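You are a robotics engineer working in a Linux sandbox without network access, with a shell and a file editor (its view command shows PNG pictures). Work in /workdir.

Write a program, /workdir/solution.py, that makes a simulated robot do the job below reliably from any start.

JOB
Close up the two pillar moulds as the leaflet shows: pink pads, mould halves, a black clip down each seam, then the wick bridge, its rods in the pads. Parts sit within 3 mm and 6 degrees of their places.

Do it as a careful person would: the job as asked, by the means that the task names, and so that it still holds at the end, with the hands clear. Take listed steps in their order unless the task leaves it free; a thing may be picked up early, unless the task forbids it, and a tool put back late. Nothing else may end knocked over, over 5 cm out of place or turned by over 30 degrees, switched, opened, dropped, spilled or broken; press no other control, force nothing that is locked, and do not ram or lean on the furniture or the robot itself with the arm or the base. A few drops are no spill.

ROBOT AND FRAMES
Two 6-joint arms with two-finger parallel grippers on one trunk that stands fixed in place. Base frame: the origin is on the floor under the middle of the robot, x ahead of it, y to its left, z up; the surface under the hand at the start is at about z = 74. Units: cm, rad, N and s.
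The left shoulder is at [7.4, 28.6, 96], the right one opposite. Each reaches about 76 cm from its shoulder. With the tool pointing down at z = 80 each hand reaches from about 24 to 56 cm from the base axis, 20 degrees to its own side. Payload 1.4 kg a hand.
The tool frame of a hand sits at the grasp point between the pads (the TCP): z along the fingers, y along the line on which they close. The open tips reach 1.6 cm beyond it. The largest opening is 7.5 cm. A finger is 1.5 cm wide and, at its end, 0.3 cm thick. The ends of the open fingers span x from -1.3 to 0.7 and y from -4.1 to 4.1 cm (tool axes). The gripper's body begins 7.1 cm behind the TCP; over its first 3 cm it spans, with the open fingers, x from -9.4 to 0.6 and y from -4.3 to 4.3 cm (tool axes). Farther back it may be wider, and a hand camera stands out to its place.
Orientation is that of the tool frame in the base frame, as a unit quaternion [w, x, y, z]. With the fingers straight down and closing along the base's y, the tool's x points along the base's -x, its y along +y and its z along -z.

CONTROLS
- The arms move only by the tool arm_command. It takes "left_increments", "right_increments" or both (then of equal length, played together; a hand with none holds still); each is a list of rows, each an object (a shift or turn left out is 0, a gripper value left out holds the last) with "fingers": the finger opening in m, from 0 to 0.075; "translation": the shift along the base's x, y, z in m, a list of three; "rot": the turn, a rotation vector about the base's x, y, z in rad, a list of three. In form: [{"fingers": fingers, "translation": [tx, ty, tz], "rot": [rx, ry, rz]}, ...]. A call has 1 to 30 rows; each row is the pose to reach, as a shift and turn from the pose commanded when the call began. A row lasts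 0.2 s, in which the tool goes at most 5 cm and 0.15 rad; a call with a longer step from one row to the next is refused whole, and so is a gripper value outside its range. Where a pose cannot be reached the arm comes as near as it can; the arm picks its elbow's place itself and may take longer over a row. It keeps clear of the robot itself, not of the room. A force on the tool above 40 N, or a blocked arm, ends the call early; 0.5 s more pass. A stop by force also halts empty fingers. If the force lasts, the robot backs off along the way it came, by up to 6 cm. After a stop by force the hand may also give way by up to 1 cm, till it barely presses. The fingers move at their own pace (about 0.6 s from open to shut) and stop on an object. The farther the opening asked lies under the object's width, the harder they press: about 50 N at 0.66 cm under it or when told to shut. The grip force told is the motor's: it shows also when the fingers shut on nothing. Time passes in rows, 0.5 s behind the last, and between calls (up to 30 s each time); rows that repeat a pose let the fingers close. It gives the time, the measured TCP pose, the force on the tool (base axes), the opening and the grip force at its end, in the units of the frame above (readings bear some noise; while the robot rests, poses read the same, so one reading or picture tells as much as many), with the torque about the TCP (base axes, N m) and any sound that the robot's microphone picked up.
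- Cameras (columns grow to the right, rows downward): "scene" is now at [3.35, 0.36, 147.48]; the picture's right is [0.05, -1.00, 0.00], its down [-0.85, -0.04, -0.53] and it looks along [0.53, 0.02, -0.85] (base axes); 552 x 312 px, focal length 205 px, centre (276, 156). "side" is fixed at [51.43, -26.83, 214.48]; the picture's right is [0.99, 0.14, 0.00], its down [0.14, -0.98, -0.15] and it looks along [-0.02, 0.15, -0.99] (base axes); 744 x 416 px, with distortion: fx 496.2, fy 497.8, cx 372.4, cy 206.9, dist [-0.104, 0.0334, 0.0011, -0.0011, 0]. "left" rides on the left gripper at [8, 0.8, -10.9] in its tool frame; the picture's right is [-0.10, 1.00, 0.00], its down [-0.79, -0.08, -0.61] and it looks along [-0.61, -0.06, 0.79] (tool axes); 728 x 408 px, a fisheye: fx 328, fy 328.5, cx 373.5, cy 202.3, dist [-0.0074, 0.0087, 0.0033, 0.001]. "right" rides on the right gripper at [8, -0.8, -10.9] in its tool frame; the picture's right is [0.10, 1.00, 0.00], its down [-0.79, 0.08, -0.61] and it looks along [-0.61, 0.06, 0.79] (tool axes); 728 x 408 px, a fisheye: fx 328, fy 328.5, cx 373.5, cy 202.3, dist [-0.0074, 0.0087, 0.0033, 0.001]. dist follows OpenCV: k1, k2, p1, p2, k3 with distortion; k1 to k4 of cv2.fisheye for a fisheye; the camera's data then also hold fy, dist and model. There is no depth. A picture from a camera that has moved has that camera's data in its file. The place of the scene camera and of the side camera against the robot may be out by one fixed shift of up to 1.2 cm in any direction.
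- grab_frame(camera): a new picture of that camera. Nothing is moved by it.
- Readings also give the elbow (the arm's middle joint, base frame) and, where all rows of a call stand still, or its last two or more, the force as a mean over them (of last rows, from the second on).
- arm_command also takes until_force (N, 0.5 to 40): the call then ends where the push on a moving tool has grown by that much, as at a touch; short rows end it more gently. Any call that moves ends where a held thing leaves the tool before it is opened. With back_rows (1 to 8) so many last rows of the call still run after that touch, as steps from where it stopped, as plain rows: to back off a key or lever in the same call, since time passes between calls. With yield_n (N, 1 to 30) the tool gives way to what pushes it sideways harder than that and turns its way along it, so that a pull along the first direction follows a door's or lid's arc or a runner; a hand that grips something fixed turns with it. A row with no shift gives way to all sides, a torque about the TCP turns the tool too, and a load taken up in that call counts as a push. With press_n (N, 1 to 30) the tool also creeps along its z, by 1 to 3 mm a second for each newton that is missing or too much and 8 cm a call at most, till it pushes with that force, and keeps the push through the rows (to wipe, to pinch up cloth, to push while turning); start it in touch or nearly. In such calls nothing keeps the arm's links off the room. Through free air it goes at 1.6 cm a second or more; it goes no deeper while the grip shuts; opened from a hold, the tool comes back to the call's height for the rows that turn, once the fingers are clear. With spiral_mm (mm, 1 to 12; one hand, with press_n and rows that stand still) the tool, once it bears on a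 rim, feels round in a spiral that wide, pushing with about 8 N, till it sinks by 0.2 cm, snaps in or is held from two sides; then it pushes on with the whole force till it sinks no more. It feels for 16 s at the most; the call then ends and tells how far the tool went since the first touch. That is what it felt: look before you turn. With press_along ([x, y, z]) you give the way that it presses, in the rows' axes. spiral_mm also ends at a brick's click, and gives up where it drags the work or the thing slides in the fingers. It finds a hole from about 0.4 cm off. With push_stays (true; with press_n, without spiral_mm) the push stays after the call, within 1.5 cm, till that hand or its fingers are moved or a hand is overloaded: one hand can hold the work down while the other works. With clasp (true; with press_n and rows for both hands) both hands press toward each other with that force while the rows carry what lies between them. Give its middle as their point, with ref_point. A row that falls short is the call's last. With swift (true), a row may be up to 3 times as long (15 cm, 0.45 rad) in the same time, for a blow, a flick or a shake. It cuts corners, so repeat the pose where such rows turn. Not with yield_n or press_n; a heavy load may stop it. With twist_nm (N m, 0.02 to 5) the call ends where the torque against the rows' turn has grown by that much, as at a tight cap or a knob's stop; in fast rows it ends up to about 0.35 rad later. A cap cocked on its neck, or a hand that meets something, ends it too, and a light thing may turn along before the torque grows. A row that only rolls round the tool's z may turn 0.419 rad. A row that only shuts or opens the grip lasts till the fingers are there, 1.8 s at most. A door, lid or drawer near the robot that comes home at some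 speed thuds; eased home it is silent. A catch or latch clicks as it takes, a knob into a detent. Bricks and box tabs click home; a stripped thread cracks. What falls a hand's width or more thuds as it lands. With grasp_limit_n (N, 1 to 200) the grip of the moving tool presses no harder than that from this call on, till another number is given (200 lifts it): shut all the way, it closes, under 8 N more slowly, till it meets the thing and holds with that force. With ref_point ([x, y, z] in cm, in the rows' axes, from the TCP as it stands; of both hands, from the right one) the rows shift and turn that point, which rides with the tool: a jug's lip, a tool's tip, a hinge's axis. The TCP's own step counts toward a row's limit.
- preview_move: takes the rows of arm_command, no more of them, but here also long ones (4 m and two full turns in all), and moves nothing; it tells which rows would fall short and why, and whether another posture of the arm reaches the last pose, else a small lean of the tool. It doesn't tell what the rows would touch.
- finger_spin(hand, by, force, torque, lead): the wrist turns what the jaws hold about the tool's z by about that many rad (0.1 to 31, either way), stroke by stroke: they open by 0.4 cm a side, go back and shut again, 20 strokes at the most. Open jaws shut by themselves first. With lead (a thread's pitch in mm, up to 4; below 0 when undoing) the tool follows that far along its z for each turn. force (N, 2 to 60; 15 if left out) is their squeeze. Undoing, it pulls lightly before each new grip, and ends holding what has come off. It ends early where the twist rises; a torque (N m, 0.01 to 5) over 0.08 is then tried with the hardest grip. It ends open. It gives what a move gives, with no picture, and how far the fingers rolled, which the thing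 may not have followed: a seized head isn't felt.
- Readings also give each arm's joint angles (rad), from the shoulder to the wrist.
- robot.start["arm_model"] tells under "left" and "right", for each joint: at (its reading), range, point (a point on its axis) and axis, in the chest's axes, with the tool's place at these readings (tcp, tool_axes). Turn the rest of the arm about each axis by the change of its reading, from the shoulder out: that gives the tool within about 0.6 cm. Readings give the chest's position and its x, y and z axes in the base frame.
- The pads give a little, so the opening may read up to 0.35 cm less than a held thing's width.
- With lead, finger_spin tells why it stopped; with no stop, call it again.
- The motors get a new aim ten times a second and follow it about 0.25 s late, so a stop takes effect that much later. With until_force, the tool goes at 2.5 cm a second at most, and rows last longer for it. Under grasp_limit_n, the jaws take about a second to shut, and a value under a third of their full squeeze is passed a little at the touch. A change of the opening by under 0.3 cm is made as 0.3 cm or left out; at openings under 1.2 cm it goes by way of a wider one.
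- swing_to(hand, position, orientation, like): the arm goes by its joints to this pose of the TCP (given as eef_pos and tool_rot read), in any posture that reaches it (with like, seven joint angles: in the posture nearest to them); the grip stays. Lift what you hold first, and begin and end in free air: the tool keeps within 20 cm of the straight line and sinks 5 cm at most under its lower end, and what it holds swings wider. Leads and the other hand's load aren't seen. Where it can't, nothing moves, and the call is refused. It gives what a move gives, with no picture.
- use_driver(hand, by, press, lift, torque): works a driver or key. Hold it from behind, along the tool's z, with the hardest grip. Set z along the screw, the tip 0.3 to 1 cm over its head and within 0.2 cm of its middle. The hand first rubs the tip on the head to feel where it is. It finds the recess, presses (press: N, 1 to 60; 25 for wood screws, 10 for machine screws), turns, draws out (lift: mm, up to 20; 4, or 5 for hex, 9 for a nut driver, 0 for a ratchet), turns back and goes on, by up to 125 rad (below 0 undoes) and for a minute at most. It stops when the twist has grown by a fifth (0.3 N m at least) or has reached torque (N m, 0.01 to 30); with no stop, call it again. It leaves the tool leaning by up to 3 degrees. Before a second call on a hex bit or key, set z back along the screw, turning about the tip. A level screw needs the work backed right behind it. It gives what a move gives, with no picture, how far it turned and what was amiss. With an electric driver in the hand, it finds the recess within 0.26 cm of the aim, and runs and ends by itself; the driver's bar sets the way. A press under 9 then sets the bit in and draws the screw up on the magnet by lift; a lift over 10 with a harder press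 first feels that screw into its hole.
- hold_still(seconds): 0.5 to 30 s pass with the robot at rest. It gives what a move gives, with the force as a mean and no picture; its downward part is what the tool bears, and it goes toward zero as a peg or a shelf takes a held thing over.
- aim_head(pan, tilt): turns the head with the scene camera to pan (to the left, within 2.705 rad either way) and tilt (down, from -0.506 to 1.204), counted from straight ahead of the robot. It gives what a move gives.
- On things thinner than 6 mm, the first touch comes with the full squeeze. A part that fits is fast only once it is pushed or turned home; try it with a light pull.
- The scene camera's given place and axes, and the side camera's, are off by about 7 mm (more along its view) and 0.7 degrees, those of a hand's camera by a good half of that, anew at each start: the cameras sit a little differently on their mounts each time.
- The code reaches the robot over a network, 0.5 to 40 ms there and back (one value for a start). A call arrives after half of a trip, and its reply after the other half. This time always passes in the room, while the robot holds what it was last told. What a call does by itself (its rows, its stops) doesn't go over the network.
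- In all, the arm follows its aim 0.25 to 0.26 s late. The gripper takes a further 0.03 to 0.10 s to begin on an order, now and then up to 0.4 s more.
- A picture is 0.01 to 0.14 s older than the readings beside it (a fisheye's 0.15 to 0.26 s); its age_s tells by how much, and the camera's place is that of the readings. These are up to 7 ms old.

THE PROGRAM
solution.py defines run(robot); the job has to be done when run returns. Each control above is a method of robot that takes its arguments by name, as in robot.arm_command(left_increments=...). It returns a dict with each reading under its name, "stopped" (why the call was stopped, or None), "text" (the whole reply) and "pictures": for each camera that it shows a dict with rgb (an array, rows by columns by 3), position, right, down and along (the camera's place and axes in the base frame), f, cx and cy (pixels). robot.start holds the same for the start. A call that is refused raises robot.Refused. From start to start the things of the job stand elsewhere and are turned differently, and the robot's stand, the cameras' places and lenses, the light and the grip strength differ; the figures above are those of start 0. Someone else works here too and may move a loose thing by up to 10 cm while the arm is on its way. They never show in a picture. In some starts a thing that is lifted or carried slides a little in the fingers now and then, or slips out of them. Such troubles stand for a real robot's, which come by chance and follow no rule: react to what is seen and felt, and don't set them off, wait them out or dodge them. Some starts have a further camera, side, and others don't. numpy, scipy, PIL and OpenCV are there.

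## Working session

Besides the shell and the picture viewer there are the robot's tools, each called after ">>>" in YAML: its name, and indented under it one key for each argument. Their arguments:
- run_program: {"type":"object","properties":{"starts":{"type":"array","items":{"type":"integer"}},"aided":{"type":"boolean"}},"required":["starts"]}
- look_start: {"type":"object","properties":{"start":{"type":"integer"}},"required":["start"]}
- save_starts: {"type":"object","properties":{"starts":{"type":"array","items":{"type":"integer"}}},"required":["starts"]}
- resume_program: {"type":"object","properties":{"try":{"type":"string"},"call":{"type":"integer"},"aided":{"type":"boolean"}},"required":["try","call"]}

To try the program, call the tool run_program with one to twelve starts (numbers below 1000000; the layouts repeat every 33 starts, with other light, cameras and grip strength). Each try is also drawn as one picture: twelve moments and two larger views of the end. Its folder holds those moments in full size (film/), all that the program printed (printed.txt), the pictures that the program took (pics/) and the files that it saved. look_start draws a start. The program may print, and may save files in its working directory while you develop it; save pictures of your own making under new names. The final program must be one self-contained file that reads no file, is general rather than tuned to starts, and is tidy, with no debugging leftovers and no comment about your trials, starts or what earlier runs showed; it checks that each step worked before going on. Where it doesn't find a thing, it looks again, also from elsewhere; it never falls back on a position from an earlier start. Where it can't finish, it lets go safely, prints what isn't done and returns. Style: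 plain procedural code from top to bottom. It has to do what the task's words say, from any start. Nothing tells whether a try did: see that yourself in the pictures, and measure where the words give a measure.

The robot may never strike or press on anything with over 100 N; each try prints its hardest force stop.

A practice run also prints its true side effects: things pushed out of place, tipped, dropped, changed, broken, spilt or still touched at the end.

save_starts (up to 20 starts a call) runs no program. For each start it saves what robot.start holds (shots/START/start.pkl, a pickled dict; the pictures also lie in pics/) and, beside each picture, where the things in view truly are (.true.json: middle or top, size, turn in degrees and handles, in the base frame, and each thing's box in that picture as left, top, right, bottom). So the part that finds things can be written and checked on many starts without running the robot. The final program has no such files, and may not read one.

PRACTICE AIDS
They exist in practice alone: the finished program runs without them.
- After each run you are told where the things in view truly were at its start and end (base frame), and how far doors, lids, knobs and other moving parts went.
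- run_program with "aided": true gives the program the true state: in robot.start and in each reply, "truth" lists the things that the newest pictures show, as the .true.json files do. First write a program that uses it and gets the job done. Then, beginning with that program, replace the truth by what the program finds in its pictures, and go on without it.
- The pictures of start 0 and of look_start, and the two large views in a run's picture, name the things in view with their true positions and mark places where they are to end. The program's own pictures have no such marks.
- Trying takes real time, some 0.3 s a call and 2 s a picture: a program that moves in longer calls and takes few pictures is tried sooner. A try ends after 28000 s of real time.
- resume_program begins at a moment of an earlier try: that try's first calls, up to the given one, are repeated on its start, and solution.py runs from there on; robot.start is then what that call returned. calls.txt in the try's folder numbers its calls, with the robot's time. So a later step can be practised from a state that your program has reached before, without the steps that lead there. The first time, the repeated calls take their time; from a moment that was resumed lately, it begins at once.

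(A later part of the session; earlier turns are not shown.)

```bash
cd /workdir && cat dev/src/6_track.py dev/src/7_motion.py
```

```text
# ---------------------------------------------------------------- keeping track from picture to picture

UNREST = {"loose": spread(0.02, 0.002, 0.01, 0.2), "seated": spread(0.015, 0.01, 0.15, 0.15),
          "held": spread(0.02, 0.02, 0.4, 0.4)}
STEADY_ERROR, POSTURE_ERROR = spread(1.0, 1.0, 3.0, 3.0), spread(0.6, 0.6, 1.6, 1.6)


def allow_for_motion(eye, joints):
    """A camera's error has a steady part, and a part that changes as the joints move."""
    kept = np.exp(-np.linalg.norm(joints - eye["joints"]) / 1.2 - 0.02)
    own, steady = rows_of([eye]), rows_of([eye["steady"]])
    mix = np.eye(len(WORLD["cov"]))
    mix[own, own], mix[own, steady] = kept, 1 - kept
    WORLD["cov"] = mix @ WORLD["cov"] @ mix.T
    loosen(eye, (1 - kept ** 2) * eye["unsteady"])
    eye["T"] = nudged(eye["T"], (1 - kept) * step_between(eye["T"], eye["steady"]["T"]))
    eye["joints"] = joints


def fit_all(view, shown, expected):
    """Fit the edges of the shown bodies together. Returns the covariance that results."""
    for reaches in ((12, 8, 5), (4, 3, 2)):
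        marks = visible_marks(view, shown)
        cov = fine_fit(view, marks, WORLD["bodies"], expected, WORLD["cov"], reaches)
    grade(view, marks, shown)
    return cov


def doubtful(body):
    return body["seen"] >= 12 and body["agrees"] < 0.5


def forget(thing):
    thing["state"] = "lost"
    if thing["kind"] == "clip":
        thing["kind"] = "unread clip"


def find_nearby(view, thing):
    """Try to fit a thing that is not quite where it was thought to be. Tells whether that worked."""
    T, seen, agreed, kept = thing["T"], thing["seen"], thing["agrees"], WORLD["cov"].copy()
    flat = thing["parent"] is None and abs(on_support(thing["kind"], T)[2, 3] - T[2, 3]) < 0.2
    leeway = spread(0.6, 0.02, 0.1, 8) if flat else spread(0.4, 0.4, 7, 7)
    loosen(thing, leeway)
    rough_fit(view, visible_marks(view, [thing]), thing)
    try_pose(view, thing, thing["T"], leeway / 4)
    TRACE("nearby", thing["kind"], thing["number"], seen, round(agreed, 2), thing["seen"], round(thing["agrees"], 2), np.round(apart(T, thing["T"]), 2))
    if thing["seen"] > 0.6 * seen and thing["agrees"] > max(0.6, agreed + 0.15):
        return True
    WORLD["cov"] = kept
    thing.update(T=T, seen=seen, agrees=agreed)
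    return False


def track(view):
    """Bring all poses in line with a picture, and forget loose things that are plainly not where they were."""
    eye, expected = view["eye"], [body["T"] for body in WORLD["bodies"]]
    other_hands = [arm["eye"] for arm in WORLD["arms"].values() if arm["eye"] is not eye]
    shown = [body for body in solids() if not any(rides_on(body, hand) for hand in other_hands)]
    marks = visible_marks(view, shown)
    for body in WORLD["bodies"]:
        if rides_on(body, eye):
            rough_fit(view, marks, body)
    cov = fit_all(view, shown, expected)
    misfits = [body for body in shown if doubtful(body) and body["state"] != "fixed"]
    if misfits:
        sound = [body for body in shown if not any(body is misfit for misfit in misfits)]
        fit_all(view, sound, expected)
        for thing in misfits:
            if find_nearby(view, thing):
                expected[thing["number"]] = thing["T"]
                sound.append(thing)
            elif thing["state"] == "loose" and thing["agrees"] < 0.35 and in_plain_view(view, thing):
                TRACE("forget", thing["kind"], thing["number"])
                forget(thing)
        cov = fit_all(view, sound, expected)
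    WORLD["cov"] = cov


def unhidden(view, points, slack):
    """Which of these points the picture should show, if what lies this close before them doesn't count."""
    points = apply(inverse(camera_of(view)), points)
    return in_picture(view, lens(view, points)) & (cast(view, unit(points))[0] > np.linalg.norm(points, axis=1) - slack)


def in_plain_view(view, thing):
    shape = shape_of(thing)
    corners = apply(place(thing), shape["corners"])
    near = view["eye"] is WORLD["eyes"]["scene"] or pixels_per_cm(view, middle_of(thing)) > 8
    return near and unhidden(view, corners, 2 * shape["radius"]).mean() > 0.5


def read_clip(view, clip):
    """Weigh which side of a clip has the slot: it shows as a stripe down the middle of that side."""
    probes = np.array([[-0.97, y, z] for z in np.linspace(1.4, 3.8, 7) for y in (-0.68, -0.15, 0.15, 0.68)])
    for side in range(4):
        points = apply(place(clip) @ pose(turn=Z * side * np.pi / 2), probes)
        pixels = project(view, points).reshape(-1, 4, 2)
        down = unit(pixels[0, 0] - pixels[-1, 0])
        width = abs((pixels[3, 3] - pixels[3, 0]) @ [down[1], -down[0]])
        rows = unhidden(view, points, 0.15).reshape(-1, 4).all(1)
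        if width > 7 and rows.sum() >= 4 and np.linalg.norm(pixels[0, 0] - pixels[-1, 0]) > 8:
            light = np.log(sample(view["linear"], pixels[rows]).sum(2) + 0.003) / 2
            stripe = np.median(light[:, [0, 3]].min(1) - light[:, 1:3].min(1))
            TRACE("stripe", clip["number"], side, round(width), round(float(stripe), 2))
            clip["slot"][side] += np.clip((stripe - 0.1) / 0.06, -1, 2) * min(1, width / 14)
    second, first = np.argsort(np.clip(clip["slot"], -1.5, 9))[-2:]
    if clip["slot"][first] - max(clip["slot"][second], -1.5) > 0.95:
        clip.update(kind="clip", T=clip["T"] @ pose(turn=Z * first * np.pi / 2))


def given_pose(picture):
    return pose_from_axes(*(picture[name] for name in ("position", "right", "down", "along")))


def take_in(camera, picture, joints):
    """Learn what a picture tells."""
    eye = WORLD["eyes"][camera]
    eye["reading"] = given_pose(picture) @ inverse(eye["mount"])
    allow_for_motion(eye, joints)
    for thing in things(*UNREST):
        loosen(thing, UNREST[thing["state"]])
    view = make_view(picture, eye, eye["mount"])
    track(view)
    if search(view):
        track(view)
    for thing in things("loose", "held"):
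        if thing["kind"] == "unread clip" and thing["seen"] > 25 and thing["agrees"] > 0.65:
            read_clip(view, thing)
    return view


def look(camera):
    picture = WORLD["robot"].grab_frame(camera=camera)["pictures"][camera]
    return take_in(camera, picture, WORLD["joints"][camera])


# ---------------------------------------------------------------- moving the arms

PINCH = np.array([0.2, 0.0, 1.0])     # the middle of the fingers' hold, in tool axes
CARRY_LEVEL = TABLE + 13.5
PARKED = {hand: np.array([0.8 * side, -0.25, 1.9, 1.2, 0, 0]) for hand, side in SIDE.items()}
GRIPPER_CORNERS = np.array([[x, side * y, z] for side in (-1, 1) for x, y, z in (
    (0.7, 1.5, 1.6), (-0.3, 1.5, 1.6), (-9.4, 4.7, -6.6), (1.0, 6.0, -6.6), (8.7, 2.2, -9.8), (10.2, 2.2, -11.7))])


class Setback(Exception):
    """A step did not work; the part is to be looked for and tried again."""


def note(reply):
    """Keep the readings of a reply."""
    for hand, arm in WORLD["arms"].items():
        turn = Rotation.from_quat(np.roll(reply[hand + "_tool_rot"], -1)).as_rotvec()
        arm["eye"]["reading"] = pose(reply[hand + "_eef_pos"], turn)
        arm["fingers"]["opening"] = max(reply[hand + "_gripper_width"], 0)
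        arm["force"] = np.array(reply[hand + "_wrist_force"])
        WORLD["joints"][hand] = np.array(reply[hand + "_joint angles"])
    WORLD["joints"]["scene"] = np.array(reply["head pan, tilt"])


def finger_pose(hand):
    return place(WORLD["arms"][hand]["fingers"])


def held_by(hand):
    return next((thing for thing in things("held") if thing["parent"] is WORLD["arms"][hand]["fingers"]), None)


def as_read(hand, poses):
    """What the arm reads when its fingers truly have these poses."""
    arm = WORLD["arms"][hand]
    return poses @ inverse(arm["eye"]["T"] @ arm["fingers"]["T"])


def play(hand, commands, opening=None):
    """Command these poses, one a row."""
    arm = WORLD["arms"][hand]
    for first in range(0, len(commands), 22):
        chunk = commands[first:first + 22]
        steps = [step_between(arm["command"], T) for T in chunk]
        grip = {} if opening is None else {"fingers": float(opening) / 100}
        rows = [{"translation": (step[:3] / 100).tolist(), "rot": step[3:].tolist(), **grip} for step in steps]
        reply = WORLD["robot"].arm_command(**{hand + "_increments": rows})
        note(reply)
        arm["command"] = arm["eye"]["reading"] if reply["stopped"] else chunk[-1]
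        if reply["stopped"]:
            raise Setback(reply["stopped"])


def rows_along(hand, nodes, speed=4.0):
    """Rows that lead from the present command through these commands, beginning and ending gently."""
    nodes = [WORLD["arms"][hand]["command"]] + list(nodes)
    steps = np.array([step_between(a, b) for a, b in zip(nodes, nodes[1:])])
    lengths = np.maximum(np.linalg.norm(steps[:, :3], axis=1) / speed, np.linalg.norm(steps[:, 3:], axis=1) / 0.135)
    ends = np.r_[0, np.cumsum(lengths + 1e-6)]
    count = int(np.ceil(ends[-1])) + 2
    pace = np.minimum(np.minimum(np.arange(count), np.arange(count)[::-1]) + 1, 3)
    marks = np.interp(np.cumsum(pace) / pace.sum() * ends[-1], ends, np.arange(len(nodes))) - 1e-9
    return [nudged(nodes[int(mark)], steps[int(mark)] * (mark % 1)) for mark in marks]


def command_for(hand, goal):
    """The command that should take the fingers to a pose close by, the arm trailing it as it does now."""
    return nudged(WORLD["arms"][hand]["command"], step_between(finger_pose(hand), goal))


def glide(hand, goal, speed=1.0):
    rows = rows_along(hand, [command_for(hand, goal)], speed)
    play(hand, rows + rows[-1:])


def steer(hand, goal):
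    """Come down on a pose close by, every joint arriving from the same side each time, so that its slack repeats."""
    command = command_for(hand, within_reach(hand, goal))
    joints, room = solve_arm(hand, raised(command, 0.9))
    slack = np.array([0.012, 0, 0, 0, 0.016, 0.016])
    wound = tool_pose(hand, np.clip(joints + slack, JOINT_LOW, JOINT_HIGH))
    back = step_between(command, wound)
    play(hand, rows_along(hand, [wound], 2.0) + [nudged(command, back * share) for share in (0.6, 0.3, 0.1, 0, 0)])


def set_fingers(hand, opening):
    play(hand, [WORLD["arms"][hand]["command"]] * 3, opening)


def lowest_point(hand, T):
    """The height of the lowest point of the gripper and its load, with the fingers at this pose."""
    thing = held_by(hand)
    load = apply(thing["T"], shape_of(thing)["corners"]) if thing else np.zeros((0, 3))
    return apply(T, np.r_[GRIPPER_CORNERS, load])[:, 2].min()


def within_reach(hand, T):
    """This pose of the fingers, leaned about the foot of their load no more than the arm needs."""
    thing = held_by(hand)
    pivot = apply(T, thing["T"][:3, 3] if thing else PINCH)
    axis = unit(np.cross(apply(T, -WRIST_TO_TCP) - SHOULDER[hand], Z))
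    leans = sorted(np.arange(-30, 70, 2), key=abs)
    leaned = np.array([turned_about(T, pivot, axis * lean * DEG) for lean in leans])
    best = leaned[np.minimum(solve_arm(hand, as_read(hand, leaned))[1], 0).argmax()]
    return raised(best, max(0, lowest_point(hand, T) - lowest_point(hand, best)))


def way_up(hand, T):
    """Poses of the fingers from T straight up to where all is clear of the things on the table."""
    height = max(0, CARRY_LEVEL - lowest_point(hand, T))
    return [within_reach(hand, raised(T, lift)) for lift in np.linspace(0, height, 1 + int(np.ceil(height / 1.5)))]


def travel(hand, goal, opening=None):
    """Take the fingers up, across and down to a pose."""
    arm = WORLD["arms"][hand]
    up, down = way_up(hand, finger_pose(hand)), way_up(hand, goal)[::-1]
    ends = np.clip(solve_arm(hand, as_read(hand, np.array([up[-1], down[0]])))[0], JOINT_LOW, JOINT_HIGH)
    error = inverse(as_read(hand, np.eye(4)))
    across = [way_up(hand, tool_pose(hand, joints) @ error)[-1] for joints in np.linspace(*ends, 14)[1:-1]]
    rows = rows_along(hand, as_read(hand, np.array(up[1:] + across + down)))
    play(hand, rows + rows[-1:], opening)
    distance, angle = apart(arm["command"], arm["eye"]["reading"])
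    if distance > 1.8 or angle > 3 * DEG:
        TRACE("resync", distance, angle)
        arm["command"] = arm["eye"]["reading"]


def park(hand):
    """Take an arm out of the other's way and out of the head's view."""
    goal = tool_pose(hand, PARKED[hand])
    if apart(WORLD["arms"][hand]["eye"]["reading"], goal)[0] > 4:
        travel(hand, goal @ inverse(as_read(hand, np.eye(4))))
```

```bash
cd /workdir && cat dev/src/8_plan.py dev/src/9_job.py
```

```text
# ---------------------------------------------------------------- choosing grips

DOWN = pose(turn=Y * np.pi)


def wall_hold(sides, tilt):
    """How deep and how far along to pinch a mould's wall, so that the tilted fingers clear the walls beside it."""
    outline = np.concatenate([np.linspace(FINGER[i, [edge, 0]], FINGER[i + 1, [edge, 0]], 40)
                              for edge in (1, 2) for i in (1, 2, 3)]) - PINCH[::2]
    along, down = (outline @ pose(turn=Y * tilt * DEG)[:3:2, :3:2]).T
    for depth in np.arange(0.8, -0.3, -0.05):
        sunk = along[down > -depth]
        if np.ptp(sunk) < 2 * APOTHEM[sides] * np.tan(np.pi / sides) - 0.55:
            break
    return depth, -(sunk.min() + sunk.max()) / 2


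def grip_pose(point, face, tilt, along=0.0, skew=0.0):
    """The fingers closing on this point, across the direction face; angles are in degrees."""
    return (pose(point, Z * (face - 90) * DEG) @ DOWN @ pose(X * along, X * skew * DEG)
            @ pose(turn=-Y * tilt * DEG) @ pose(-PINCH))


@functools.lru_cache(maxsize=None)
def grips_for(kind):
    """The ways to hold a part: the fingers' poses in its frame, their tilts and what else speaks against each."""
    sides, grips = 6 if kind.endswith("6") else 4, []
    faces = (np.arange(sides) + 0.5) * 360 / sides
    for tilt in range(-28, 77, 4):
        if family(kind) == "pad":
            grips += [(grip_pose(Z * 2.05, face, tilt, max(0, tilt - 30) / 35), tilt, 0) for face in faces]
        elif family(kind) == "half":
            depth, along = wall_hold(sides, tilt)
            point = [APOTHEM[sides] + WALL / 2, 0, HALF_HEIGHT - depth]
            grips += [(pose(turn=Z * face * DEG) @ grip_pose(point, flip, tilt, along), tilt, 3 * (0.8 - depth) ** 2)
                      for face in faces[:sides // 2] for flip in (0, 180)]
        elif family(kind) == "clip":
            grips += [(grip_pose(Z * 3.5, face, tilt), tilt, 0) for face in (0, 90, 180, 270)]
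        else:
            grips += [(grip_pose(Z * (ROD_LENGTH + 0.75), face, tilt, along, skew), tilt, abs(along) / 20 + abs(skew) / 15)
                      for along in (-5, -2.5, 0, 2.5, 5) for face in (90, 270) for skew in (-35, 0, 35)]
    return tuple(np.array(column) for column in zip(*grips))


def family(kind):
    return kind.split()[-1].rstrip("46")


def grip_width(kind):
    return {"pad6": 4.3, "pad4": 3.9}.get(kind) or {"half": WALL, "clip": 1.95, "bridge": 1.6}[family(kind)]


def gripper_gaps(poses, points, width):
    """For each pose of the fingers, opened a little beyond this width, the gripper's distance from these points."""
    if not len(points) or not len(poses):
        return np.full(len(poses), 10.0)
    x, y, z = ((points - poses[:, None, :3, 3]) @ poses[:, :3, :3]).transpose(2, 0, 1)
    back, front, thick = (np.interp(z, FINGER[:, 0], FINGER[:, column]) for column in (1, 2, 3))
    boxes = [(back, front, width / 2, width / 2 + 0.6 + thick, -7.1, 1.6),
             (-9.4, 1.0, -9, max(4.7, width / 2 + 3.2), -26, -6.6), (0, 10.2, -9, 2.2, -13.3, -9.8)]
    return np.min([functools.reduce(np.maximum, (x0 - x, x - x1, y0 - abs(y), abs(y) - y1, z0 - z, z - z1)).min(1)
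                   for x0, x1, y0, y1, z0, z1 in boxes], 0)


def obstacles(near, but=None):
    """Points on everything round this place, except on one thing."""
    clouds = [apply(place(body), CLOUDS[body["kind"]]) for body in solids()
              if body is not but and body["kind"] in CLOUDS and body["state"] != "held"]
    points = np.concatenate(clouds + [WORLD["clutter"]])
    return points[np.linalg.norm(points - near, axis=1) < 28]


def crowding(thing, T):
    """For each grip on a thing at this pose, the cost of coming close to the table and to other things."""
    poses = T @ grips_for(thing["kind"])[0]
    heights = (poses[:, 2, :3] @ GRIPPER_CORNERS.T + poses[:, 2, 3:] - TABLE)
    usable = (heights[:, :4].min(1) > -0.3) & (heights[:, 4:].min(1) > 0.4)
    gaps = np.full(len(poses), -1.0)
    gaps[usable] = np.minimum(gripper_gaps(poses[usable], obstacles(T[:3, 3], thing), grip_width(thing["kind"])),
                              heights[usable, 4:].min(1) - 0.4)
    return np.where(gaps < -0.2, np.inf, 2 * np.clip(1 - gaps / 1.5, 0, 2) ** 2)


def strain(hand, kind, places, lift):
    """For each place of a thing and each grip, the cost of the arm being near its limits there or just above."""
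    poses = np.asarray(places)[:, None] @ grips_for(kind)[0]
    room = np.minimum(*(solve_arm(hand, as_read(hand, raised(poses, height)))[1] for height in (0, lift)))
    return np.where(room < 0.0, np.inf, 2.5 * np.clip(1 - room / 0.12, 0, 1) ** 2)


def spare_places(thing):
    """Upright poses on free parts of the table, each with a cost for how close other things are."""
    spots = WORLD["free table"]
    points = np.concatenate([apply(place(body), CLOUDS[body["kind"]][::3]) for body in solids()
                             if body is not thing and body["kind"] in CLOUDS])
    gaps = np.linalg.norm(spots[:, None, :2] - points[:, :2], axis=2).min(1) - shape_of(thing)["half size"][0]
    centred = pose(-shape_of(thing)["middle"] * [1, 1, 0])
    turns = np.array([pose(turn=Z * yaw * DEG) @ centred for yaw in range(0, 360, 20)])
    places = np.array([pose(spot) @ turns for spot in spots[gaps > 2]]).reshape(-1, 4, 4)
    return places, np.repeat(np.clip(1 - gaps[gaps > 2] / 7, 0, 1), len(turns))


STRAIGHT_LIFT = {"pad": 2.0, "half": 3.0, "clip": 5.5, "bridge": 2.5}


def plan_move(thing, seats):
    """Choose a hand, a grip, and the number of a seat, or else a spare place from which a seat can be reached."""
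    kind, start = thing["kind"], place(thing)
    grips, tilts, costs = grips_for(kind)
    lifting, seating = (tilts / 50) ** 2, costs + ((tilts - 5) / 25) ** 2
    pick = np.array([strain(hand, kind, [start], 1.0)[0] for hand in SIDE]) + crowding(thing, start)
    seat = (np.array([strain(hand, kind, seats, STRAIGHT_LIFT[family(kind)]) for hand in SIDE])
            + [crowding(thing, T) for T in seats] + seating)
    direct = pick[:, None] + seat
    side, number, grip = np.unravel_index(direct.argmin(), direct.shape)
    plans = [(direct.min() + (100 if kind == "unread clip" else 0), side, grip, number, None)]
    if plans[0][0] > pick.min() + seat.min() + 1.5 and kind != "bridge":
        places, tight = spare_places(thing)
        way = sum(np.linalg.norm(places[:, :3, 3] - T[:3, 3], axis=1) for T in (start, seats[0])) / 100
        there = np.array([strain(hand, kind, places, 4.0) for hand in SIDE]).transpose(1, 0, 2)
        rough = tight + way + (there + pick + lifting).min((1, 2)) + (there + seat.min(1)).min((1, 2))
        for index in np.argsort(rough)[:60:4]:
            here = there[index] + crowding(thing, places[index])
            first = here + pick + lifting
            cost = 1.2 + tight[index] + way[index] + first.min() + (here + seat.min(1)).min()
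            plans.append((cost, *np.unravel_index(first.argmin(), first.shape), None, places[index]))
    cost, side, grip, number, spare = min(plans, key=lambda plan: plan[0])
    TRACE("plan", kind, thing["number"], list(SIDE)[side], "tilt", tilts[grip], "extra", costs[grip], "cost", round(cost, 2), "direct", round(direct.min(), 2), "pick", round(pick.min(), 2), "seat", round(seat.min(), 2), None if spare is None else spare[:2, 3].round())
    if not np.isfinite(cost):
        raise Setback("no grip reaches it")
    return list(SIDE)[side], grips[grip], number, spare


# The steps of the leaflet: the kind of part and its seat on the base. The rear is the base's +y side.
STEPS = [
    [(f"pad{sides}", pose([x, 0, PLATE_TOP])) for sides, x in SOCKET_X.items()],
    [(f"half{sides}", pose([x, 0, LEDGE])) for sides, x in SOCKET_X.items()],
    [(f"half{sides}", pose([x, 0, LEDGE], Z * np.pi)) for sides, x in SOCKET_X.items()],
    [("clip", pose([x, 0, LEDGE + HALF_HEIGHT + CLIP_CAP - CLIP_HEIGHT], Z * turn) @ pose(X * CLIP_OUT))
     for x, turn in ((SOCKET_X[6], 0), (SOCKET_X[4], np.pi), (SOCKET_X[6], np.pi), (SOCKET_X[4], 0))],
    [("bridge", pose(Z * (LEDGE + HALF_HEIGHT + CLIP_CAP - ROD_LENGTH)))]]


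def alike_seats(kind, seat):
    """The seat in all the turns in which the part is the same."""
    count = {"pad6": 6, "pad4": 4, "bridge": 2}.get(kind, 1)
    return [seat @ pose(turn=Z * 2 * np.pi * turn / count) for turn in range(count)]


# ---------------------------------------------------------------- finding the parts

def set_up(robot):
    WORLD.clear()
    WORLD.update(robot=robot, bodies=[], cov=np.zeros((0, 0)), eyes={}, arms={}, joints={})
    for camera in ("scene", *SIDE):
        steady, unsteady = (STEADY_ERROR, POSTURE_ERROR) if camera in SIDE else (STEADY_ERROR / 3, POSTURE_ERROR / 50)
        eye = add_body("eye", np.eye(4), unsteady, steady=add_body("error", np.eye(4), 0 * steady),
                       unsteady=unsteady, mount=np.eye(4), white=np.log(np.float32([165, 150, 130])))
        both = rows_of([eye["steady"], eye])
        WORLD["cov"][np.ix_(both, both)] += np.tile(steady, (2, 2))
        WORLD["eyes"][camera] = eye
        if camera in SIDE:
            WORLD["arms"][camera] = {"eye": eye, "fingers": add_body("fingers", np.eye(4), spread(0.35, 0.35, 0.3, 0.3), eye)}
    note(robot.start)
    for camera, eye in WORLD["eyes"].items():
        eye["joints"] = WORLD["joints"][camera]
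        if camera in SIDE:
            WORLD["arms"][camera]["command"] = eye["reading"]
            eye["mount"] = inverse(eye["reading"]) @ given_pose(robot.start["pictures"][camera])
    WORLD["stand"] = add_body("robot stand", np.eye(4), spread(0.1, 0.1, 0.1, 0.1))
    kinds = ["base", "loaded block"] + [kind.replace("clip", "unread clip") for step in STEPS[:-1] for kind, _ in step]
    WORLD["base"], WORLD["block"], *_ = [add_body(kind, np.eye(4), np.eye(6), state="lost") for kind in kinds]


def chart_table(view):
    """From the head's picture, note where the table is bare, and where other things may stand on it."""
    a, b, light = view["tint"]
    bare = (abs(a) < 0.06) & (abs(b) < 0.045) & (light > -0.5)
    known = cv2.dilate((expected_colours(view) < UNMODELLED).astype(np.uint8), np.ones((5, 5)))
    grid = np.stack(np.meshgrid(np.arange(20.0, 100), np.arange(-80.0, 80), [TABLE], indexing="ij"), -1)[:, :, 0]
    table = sample(cv2.medianBlur((bare | known).astype(np.uint8), 5), project(view, grid), cv2.INTER_NEAREST)
    _, labels, stats, _ = cv2.connectedComponentsWithStats(cv2.morphologyEx(table, cv2.MORPH_OPEN, np.ones((5, 5))))
    table = labels == 1 + stats[1:, 4].argmax()
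    inside = cv2.distanceTransform(table.astype(np.uint8), cv2.DIST_L2, 3)
    WORLD["free table"] = grid[3::3, ::3][inside[3::3, ::3] > 7]
    beyond = cv2.distanceTransform(1 - cv2.morphologyEx(table.astype(np.uint8), cv2.MORPH_CLOSE, np.ones((13, 13))), cv2.DIST_L2, 3)
    behind = (beyond > 1) & (beyond < 14) & (np.cumsum(table, 0) > 15)
    WORLD["clutter"] = (grid + Z * (1 + 1.9 * beyond[..., None]))[:, ::2][behind[:, ::2]]


def survey():
    """Look over the whole table with the head, the arms being out of the way."""
    for hand in SIDE:
        park(hand)
    for pan in (0.0, 0.45, -0.45):
        note(WORLD["robot"].aim_head(pan=pan, tilt=1.0))
        view = look("scene")
        if pan == 0:
            chart_table(view)
        if not things("lost"):
            break


def use(hand):
    """Clear the table for this hand."""
    for other in SIDE:
        if other != hand:
            park(other)


def peer_at(point, facing=None):
    """Bring a hand's camera close to a point, if possible on the side that faces this way."""
    poses = np.array([pose(point, Z * heading * DEG) @ pose(turn=-Y * tilt * DEG) @ DOWN @ pose(turn=Z * roll * DEG) @ pose([aside, 0, -ahead])
                      for heading in range(-90, 91, 30) for tilt in (0, 25, 50, 70) for roll in range(-120, 121, 30)
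                      for aside, ahead in ((4, 14), (14, 12), (20, 6), (10, 20))])
    poses = poses[(poses[:, 2, :3] @ GRIPPER_CORNERS.T).min(1) + poses[:, 2, 3] > CARRY_LEVEL - 1]
    poses = poses[gripper_gaps(poses, obstacles(point), 4) > 2]
    choices = []
    for hand in SIDE:
        sight = (poses @ WORLD["eyes"][hand]["mount"])[:, :3, 3] - point
        worth = (0.3 + unit(sight) @ (Z if facing is None else facing)) / np.linalg.norm(sight, axis=1)
        worth[solve_arm(hand, as_read(hand, poses))[1] < 0.03] = -1
        choices.append((worth.max(), hand, poses[worth.argmax()]))
    worth, hand, T = max(choices, key=lambda choice: choice[0])
    if worth > 0:
        use(hand)
        travel(hand, T, 7.5)
        look(hand)


def find(kind):
    """The loose things of this kind. If none is known, look for it with the head, then with the hands."""
    def known():
        return [thing for thing in things("loose") if thing["kind"].endswith(kind)]
    if not known():
        survey()
    for x, y in ((22, -30), (22, 0), (22, 30), (45, 35), (45, 0), (45, -35)):
        if not known():
            peer_at(np.array([x, y, TABLE]))
    if not known():
        raise Setback(f"no {kind} is to be seen")
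    return known()


# ---------------------------------------------------------------- picking up and seating

# For each sort of part, the stops on the way to its seat: offset from the seat and the miss allowed there.
APPROACH = {"pad": [((0, 0, 2.0), 0.25), ((0, 0, 0.95), 0.08)],
            "half": [((0, 0.7, 2.6), 0.3), ((0, 0.15, 1.15), 0.1)],
            "clip": [((0, 0, 4.55), 0.06)],
            "bridge": [((0, 0, 9.8), 0.5), ((0, 0, 5.0), 0.5), ((0, 0, 2.3), 0.15)]}


def target_pose(target):
    """The mean of a target's poses, each being given from a body."""
    poses = [place(body) @ T for body, T in target]
    return nudged(poses[0], np.mean([step_between(poses[0], T) for T in poses], 0))


def fingers_for(hand, T):
    """The fingers' pose that brings what they hold, or else themselves, to this pose."""
    return T @ inverse(held_by(hand)["T"]) if held_by(hand) else T


def watch(hand, target):
    """Look with a hand, and make sure that its load is still in it and its target still there."""
    before = target_pose(target)
    look(hand)
    thing = held_by(hand)
    if thing and WORLD["arms"][hand]["fingers"]["opening"] < 0.4 * grip_width(thing["kind"]):
        thing["fell"] = True
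        relocate(thing, place(thing), np.eye(6))
        forget(thing)
        raise Setback("it slipped out of the fingers")
    if any(body["state"] == "lost" for body, _ in target) or apart(before, target_pose(target))[0] > 3:
        raise Setback("something has been moved")


def home_in(hand, target, offset, allowed):
    """Steer by the hand's camera till the load, or else the fingers, is at this offset from the target."""
    for attempt in range(6):
        steer(hand, fingers_for(hand, pose(offset) @ target_pose(target)))
        watch(hand, target)
        goal = within_reach(hand, fingers_for(hand, pose(offset) @ target_pose(target)))
        load = inverse(fingers_for(hand, np.eye(4)))
        miss = step_between(finger_pose(hand) @ load, goal @ load)
        TRACE("  miss", np.round(offset, 1), (miss[:3] * 10).round(1), (miss[3:] / DEG).round(1))
        if max(np.hypot(*miss[:2]), abs(miss[2]) / 2, np.linalg.norm(miss[3:]) * 2.5) < allowed * (1 + attempt / 4):
            break


def pick_up(hand, thing, grip):
    arm, width, target = WORLD["arms"][hand], grip_width(thing["kind"]), [(thing, grip)]
    travel(hand, raised(target_pose(target), 5.5), width + 2.0)
    watch(hand, target)
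    home_in(hand, target, Z * 2.3, 0.3)
    home_in(hand, target, Z * 0, 0.18)
    set_fingers(hand, 0)
    TRACE("closed", arm["fingers"]["opening"])
    if not 0.4 * width < arm["fingers"]["opening"] < width + 0.7:
        raise Setback("the fingers missed it")
    relocate(thing, finger_pose(hand) @ inverse(grip), spread(0.25, 0.25, 2.5, 2.5), arm["fingers"])
    thing["state"] = "held"
    glide(hand, within_reach(hand, raised(finger_pose(hand), 3.0)))
    watch(hand, [(thing, np.eye(4))])


def press(hand, goal, wiggle):
    """Go slowly to a pose, circling this widely on the way. The arm gives, so a pose beyond a stop is a push."""
    rows = rows_along(hand, [command_for(hand, goal)], 0.4)
    turns = np.arange(1, 19) * np.pi / 3
    radii = wiggle * np.sin(np.arange(1, 19) / 18 * np.pi)
    circling = [pose(radius * np.array([np.cos(turn), np.sin(turn), 0])) @ rows[-1] for turn, radius in zip(turns, radii)]
    play(hand, rows + (circling if wiggle else []) + rows[-1:])


def ease_off(hand):
    """Stop pushing, and stay put."""
    play(hand, rows_along(hand, [WORLD["arms"][hand]["eye"]["reading"]], 1.0))


def let_go(hand, parent):
    thing = held_by(hand)
    ease_off(hand)
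    set_fingers(hand, grip_width(thing["kind"]) + 1.1)
    relocate(thing, place(thing), spread(0.2, 0.2, 2, 2), parent)
    thing["state"] = "seated"
    glide(hand, within_reach(hand, raised(finger_pose(hand), 3.5)))


def put_down(hand, spare):
    thing, target = held_by(hand), [(WORLD["stand"], spare)]
    travel(hand, fingers_for(hand, raised(spare, 3)))
    watch(hand, target)
    home_in(hand, target, Z * 0.6, 0.3)
    press(hand, raised(finger_pose(hand), TABLE - 0.3 - place(thing)[2, 3]), 0)
    let_go(hand, None)
    T = place(thing)
    relocate(thing, pose([*T[:2, 3], TABLE], Z * np.arctan2(T[1, 0], T[0, 0])), spread(0.3, 0.03, 0.1, 3))
    thing["state"] = "loose"
    look(hand)


def seat_part(hand, seat):
    thing, base = held_by(hand), WORLD["base"]
    stops, target = APPROACH[family(thing["kind"])], [(base, seat)]
    if thing["kind"] == "clip":
        target = [(half, inverse(half["seat"]) @ seat) for half in things("seated")
                  if family(half["kind"]) == "half" and apart(half["seat"], seat)[0] < 7.5]
    axes = target_pose(target)[:3, :3]
    travel(hand, fingers_for(hand, pose(axes @ stops[0][0] * [3, 3, 1] + 2 * Z) @ target_pose(target)))
    watch(hand, target)
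    for attempt in range(4):
        for offset, allowed in stops[-1 if attempt else 0:]:
            home_in(hand, target, axes @ offset, allowed)
        if family(thing["kind"]) == "half":
            glide(hand, fingers_for(hand, target_pose(target) @ pose([0, -0.15, 1.1])), 0.3)
        for wiggle in (0, 0.4):
            press(hand, fingers_for(hand, raised(target_pose(target), -0.4)), wiggle)
            watch(hand, target)
            miss = step_between(place(thing), target_pose(target))
            TRACE("pressed", wiggle, (miss[:3] * 10).round(1), (miss[3:] / DEG).round(1), WORLD["arms"][hand]["force"])
            if miss[2] > -0.2:
                let_go(hand, base)
                thing["seat"] = seat
                look(hand)
                TRACE("seated", thing["kind"], (step_between(seat, thing["T"]) * np.repeat([10, 1 / DEG], 3)).round(1))
                return
        ease_off(hand)
    raise Setback("it doesn't go home")


def fill_seat(kind, seat):
    """Fetch a part of this kind and seat it, by way of spare places where one grip can't do it."""
    base = WORLD["base"]
    if kind == "bridge":
        block = find("block")[0]
        block["kind"] = "block"
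        add_body("bridge", raised(place(block), BRIDGE_IN_BLOCK), spread(0.5, 0.1, 2, 2), state="loose")
    thing = min(find(kind), key=lambda thing: apart(place(thing), place(base) @ seat)[0])
    for _ in range(4):
        if thing["kind"] == "unread clip":
            peer_at(middle_of(thing), -(place(thing) @ pose(turn=Z * thing["slot"].argmax() * np.pi / 2))[:3, 0])
        seats = alike_seats(kind, seat)
        hand, grip, number, spare = plan_move(thing, [place(base) @ T for T in seats])
        use(hand)
        pick_up(hand, thing, grip)
        if spare is None:
            seat_part(hand, seats[number])
            return
        put_down(hand, spare)


def run(robot):
    set_up(robot)
    survey()
    for step in STEPS:
        for kind, seat in step:
            TRACE("JOB", kind)
            fill_seat(kind, seat)
    survey()
```

```bash
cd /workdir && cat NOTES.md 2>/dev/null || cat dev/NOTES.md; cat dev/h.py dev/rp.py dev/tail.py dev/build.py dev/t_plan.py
```

```text
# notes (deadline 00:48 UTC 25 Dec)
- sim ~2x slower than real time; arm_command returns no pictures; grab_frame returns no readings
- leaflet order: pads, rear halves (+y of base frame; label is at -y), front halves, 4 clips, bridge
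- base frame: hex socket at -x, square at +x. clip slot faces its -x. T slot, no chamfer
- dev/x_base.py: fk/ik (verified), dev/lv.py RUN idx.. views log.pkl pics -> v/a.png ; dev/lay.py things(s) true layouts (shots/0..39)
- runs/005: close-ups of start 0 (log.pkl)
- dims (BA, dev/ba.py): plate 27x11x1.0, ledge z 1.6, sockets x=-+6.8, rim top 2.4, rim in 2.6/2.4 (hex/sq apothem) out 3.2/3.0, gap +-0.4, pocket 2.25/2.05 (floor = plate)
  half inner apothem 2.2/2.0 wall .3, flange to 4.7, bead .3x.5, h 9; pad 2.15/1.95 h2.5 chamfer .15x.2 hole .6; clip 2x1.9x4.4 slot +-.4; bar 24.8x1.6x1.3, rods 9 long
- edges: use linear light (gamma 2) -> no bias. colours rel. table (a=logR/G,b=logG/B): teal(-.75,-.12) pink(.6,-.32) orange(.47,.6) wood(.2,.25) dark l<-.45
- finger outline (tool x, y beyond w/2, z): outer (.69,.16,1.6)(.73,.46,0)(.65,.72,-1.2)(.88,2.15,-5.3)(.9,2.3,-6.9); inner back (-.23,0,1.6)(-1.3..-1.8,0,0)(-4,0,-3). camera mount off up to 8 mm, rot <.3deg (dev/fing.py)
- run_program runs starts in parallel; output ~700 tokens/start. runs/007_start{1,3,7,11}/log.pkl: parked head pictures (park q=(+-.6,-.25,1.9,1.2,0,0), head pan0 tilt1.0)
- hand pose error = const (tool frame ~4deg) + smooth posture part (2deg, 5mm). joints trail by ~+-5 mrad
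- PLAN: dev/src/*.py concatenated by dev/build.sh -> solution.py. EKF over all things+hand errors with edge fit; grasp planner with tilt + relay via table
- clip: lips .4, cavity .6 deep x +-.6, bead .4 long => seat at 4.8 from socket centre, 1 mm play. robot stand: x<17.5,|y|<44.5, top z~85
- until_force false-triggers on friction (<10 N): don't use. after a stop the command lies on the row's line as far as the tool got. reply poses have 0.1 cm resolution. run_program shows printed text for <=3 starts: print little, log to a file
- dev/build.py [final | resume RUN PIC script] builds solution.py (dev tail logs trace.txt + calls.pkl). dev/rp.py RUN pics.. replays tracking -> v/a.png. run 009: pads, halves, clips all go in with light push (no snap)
# dev harness: loads the program's source and gives truth + drawing helpers
import glob,pickle,json,sys,time
sys.path.insert(0,'/workdir/dev')
QUIET=[False]
def TRACE(*a):
    if not QUIET[0]: print(*a)
def SNAP(*a,**k): pass
for f in sorted(glob.glob('/workdir/dev/src/*.py')): exec(compile(open(f).read(),f,'exec'))
import lay
from mont import mont
np.set_printoptions(suppress=True,linewidth=200,precision=2)
NAMES={'pillar mould base':'base','six-sided floor pad':'pad6','square floor pad':'pad4','six-sided mould half':'half6','square mould half':'half4','seam clip':'clip','wick bridge':'bridge','rod block':'block'}
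def truth_poses(ts):
    out=[]
    for t in ts:
        k=NAMES.get(t['name'])
        if k:
            T=pose(t['centre'],Z*t['yaw']*DEG)@pose(-SHAPES[k]['middle'])
            if t['tilt']<3: T[2,3]=t['foot_top_z'][0]
            out.append((k,T))
    return out
def layout(s):
    ts=lay.things(s%33)
    out=truth_poses(ts)
    if not any(k=='block' for k,_ in out): out.append(('block',on_support('block',[T for k,T in out if k=='bridge'][0])))
    return out
PERIOD={'pad6':60,'pad4':90,'unread clip':90,'block':180,'loaded block':180,'bridge':180}
def yaw_of(T): return np.degrees(np.arctan2(T[1,0],T[0,0]))
def error_to(body,tr):
    k={'unread clip':'clip','loaded block':'block'}.get(body['kind'],body['kind']); P=place(body)
    T=min((T for kk,T in tr if kk==k),key=lambda T:np.linalg.norm(T[:3,3]-P[:3,3])); p=PERIOD.get(body['kind'],360)
    return P[:3,3]-T[:3,3],(yaw_of(P)-yaw_of(T)+p/2)%p-p/2
def draw(view,scale=2,gamma=0.7,text=None):
    im=(255*(view['picture']['rgb'][:,:,::-1]/255.)**gamma).astype(np.uint8)
    im=cv2.resize(im,None,fx=scale,fy=scale,interpolation=cv2.INTER_CUBIC)
    m=visible_marks(view,[b for b in solids()])
    if len(m['owner']):
        px=project(view,mark_points(m)); off,found=find_edges(view,m,px,2.5)
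        for p,o,f,ol in zip(px,off,found,m['outline']):
            c=((0,255,0) if ol else (255,255,0)) if f and abs(o)<1 else (0,255,255) if f else (0,0,255) if ol else (255,0,255)
            cv2.circle(im,tuple(np.round(((p+.5)*scale-.5)*16).astype(int)),12,c,-1,cv2.LINE_AA,4)
    if view['picture'].get('model')=='fisheye': im=im[::-1,::-1].copy()
    if text: cv2.putText(im,text,(4,16),0,0.55,(0,255,255),1,cv2.LINE_AA)
    return im
def classmap(view):
    cols=np.array([(180,180,0),(0,128,255),(180,80,255),(60,160,200),(255,255,255)],float)
    im=np.clip(np.stack(view['colours'],-1)@cols,0,255).astype(np.uint8)
    return im[::-1,::-1].copy() if view['picture'].get('model')=='fisheye' else im
def calls(run):
    f=open(sorted(glob.glob(f'/workdir/runs/{run}/calls.pkl')+glob.glob(f'/workdir/runs/{run}_*/calls.pkl'))[0],'rb'); out=[]
    while True:
        try: out.append(pickle.load(f))
        except Exception: return out
def runname(r): return r.replace(':','_start')
def pics(run): return [c for c in calls(runname(run)) if c['state']]
def restore(c):
    WORLD.clear(); WORLD.update(pickle.loads(c['state']))
def replay(c):
    restore(c); cam=c['kw']['camera']
    return take_in(cam,c['reply']['pictures'][cam],WORLD['joints'][cam])
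exec(open('/workdir/dev/h.py').read())
import argparse
a=argparse.ArgumentParser(); a.add_argument('run'); a.add_argument('i',type=int,nargs='+'); a.add_argument('-c',type=int,default=2); a.add_argument('-s',type=float,default=1.2); a.add_argument('--crop',type=int,nargs=4); a.add_argument('-r',action='store_true'); a.add_argument('-v',action='store_true'); a.add_argument('-g',type=float,default=0.7); a.add_argument('-z',action='store_true')
a=a.parse_args(); P=pics(a.run); ims=[]; QUIET[0]=not a.v
if a.z: a.crop=[215,130,495,408]
for i in a.i:
    view=replay(P[i]); im=draw(view,a.s,a.g)
    if a.v: print(i,' '.join(f"{b['kind']}{b['number']}:{b['seen']}/{b['agrees']:.2f}/{b['creases']:.2f}" for b in solids() if b['seen']))
    if a.r:
        im=cv2.resize((255*(view['picture']['rgb'][:,:,::-1]/255.)**a.g).astype(np.uint8),None,fx=a.s,fy=a.s,interpolation=cv2.INTER_CUBIC)
        if P[i]['kw']['camera']!='scene': im=im[::-1,::-1]
    if a.crop: c=[int(v*a.s) for v in a.crop]; im=im[c[1]:c[3],c[0]:c[2]]
    im=im.copy(); cv2.putText(im,str(i),(4,16),0,0.55,(0,255,255),1,cv2.LINE_AA); ims.append(im)
mont(ims,'/workdir/v/a.png',a.c,1,False)


# ================= development tail
import pickle, traceback, base64, zlib
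np.set_printoptions(suppress=True, linewidth=200, precision=2)
DEV = {"n": 0, "clock": 0, "log": None, "truth": None, "pic": 0}
def TRACE(*a):
    if DEV["log"] is None: DEV["log"] = open("trace.txt", "w")
    print(f"[{DEV['n']} p{DEV['pic']-1} t{DEV['clock']:.0f}]", *a, file=DEV["log"], flush=True)
def state_bytes():
    return pickle.dumps({k: v for k, v in WORLD.items() if k != "robot"})
class Spy:
    def __init__(self, robot):
        self.robot, self.start, self.Refused, self.out = robot, robot.start, robot.Refused, open("calls.pkl", "wb")
    def __getattr__(self, name):
        def call(**kw):
            state = state_bytes() if name == "grab_frame" else None
            r = getattr(self.robot, name)(**kw)
            DEV["n"] += 1; DEV["clock"] = r.get("clock", DEV["clock"]); DEV["pic"] += name == "grab_frame"
            text = r.get("text", ""); extra = (text.split("clock:")[0] + " ".join(text.split("head pan")[-1].split("\n")[1:])).strip()
            if name != "grab_frame" and (r.get("stopped") or extra): TRACE("REPLY", r.get("stopped"), extra[:300])
            pickle.dump({"n": DEV["n"], "name": name, "kw": kw, "state": state, "reply": {k: v for k, v in r.items() if k != "pictures" or name == "grab_frame"}}, self.out); self.out.flush()
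            return {k: v for k, v in r.items() if k != "truth"}
        return call
real_run = run
def run(robot):
    t = time.process_time()
    try:
        if "RESUME" in globals():
            WORLD.update(pickle.loads(zlib.decompress(base64.b64decode(RESUME))), robot=Spy(robot))
            resumed()
        else:
            real_run(Spy(robot))
    except Exception:
        TRACE(traceback.format_exc()); print(traceback.format_exc()[-400:])
    TRACE("END cpu", time.process_time() - t)
"""build.py [final] | [resume RUN PIC script]  -> /workdir/solution.py"""
import sys,glob,re,pickle,base64,zlib
src=''.join(open(f).read().rstrip('\n')+'\n\n\n' for f in sorted(glob.glob('/workdir/dev/src/*.py'))).rstrip('\n')+'\n'
def calls(run):
    f=open(glob.glob(f'/workdir/runs/{run}/calls.pkl')[0],'rb')
    while True:
        try: yield pickle.load(f)
        except Exception: return
if sys.argv[1:2]==['final']:
    src=re.sub(r'^ *TRACE\(.*\n','',src,flags=re.M)
else:
    src+=open('/workdir/dev/tail.py').read()
    if sys.argv[1:2]==['resume']:
        pics=[c for c in calls(sys.argv[2]) if c['state']]; c=pics[int(sys.argv[3])]
        src+='RESUME=%r\n'%base64.b64encode(zlib.compress(c['state']))+open(sys.argv[4]).read()
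        print('resume at call',c['n']-1)
compile(src,'s','exec'); open('/workdir/solution.py','w').write(src); print(src.count('\n'),'lines')
exec(open('/workdir/dev/h.py').read())
LAST=[]
def TRACE(*a): LAST[:]=a
for s in (list(map(int,sys.argv[1:])) or range(33)):
    WORLD.update(bodies=[],cov=np.zeros((0,0)),arms={},clutter=np.zeros((0,3)))
    for h in SIDE:
        e=add_body('eye',np.eye(4),np.eye(6)); WORLD['arms'][h]=dict(eye=e,fingers=add_body('fingers',np.eye(4),np.eye(6),e,opening=3))
    add_body('robot stand',np.eye(4),np.eye(6))
    B=[add_body(k,T,np.eye(6),state='loose') for k,T in layout(s)]
    base=[b for b in B if b['kind']=='base'][0]
    P=np.array([place(b)[:2,3] for b in B],np.float32); hull=cv2.convexHull(P)
    WORLD['free table']=np.array([[x,y,74.] for x in range(20,70,3) for y in range(-50,50,3) if cv2.pointPolygonTest(hull,(x,y),True)>-1])
    out=[];t=time.time()
    for step in STEPS:
        for kind,seat in step:
            th=min((b for b in things('loose') if b['kind']==kind),key=lambda b:np.hypot(*place(b)[:2,3]))
            seats=[place(base)@T for T in alike_seats(kind,seat)]; txt=kind[0]+kind[-1]
            for k in range(3):
                try: h,g,n,sp=plan_move(th,seats)
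                except Setback: txt+=f' FAIL(p{LAST[13]} s{LAST[15]})'; break
                txt+=f' {h[0].upper()}{LAST[5]}'+('*' if LAST[7]>=1 else '')+(f'({LAST[9]:.0f})' if LAST[9]>5 else '')
                if sp is None: break
                th['T']=sp
            th['T']=seats[0]; th['state']='seated'; out.append(txt)
    print(s,'|'.join(out),f'{time.time()-t:.0f}s')
```

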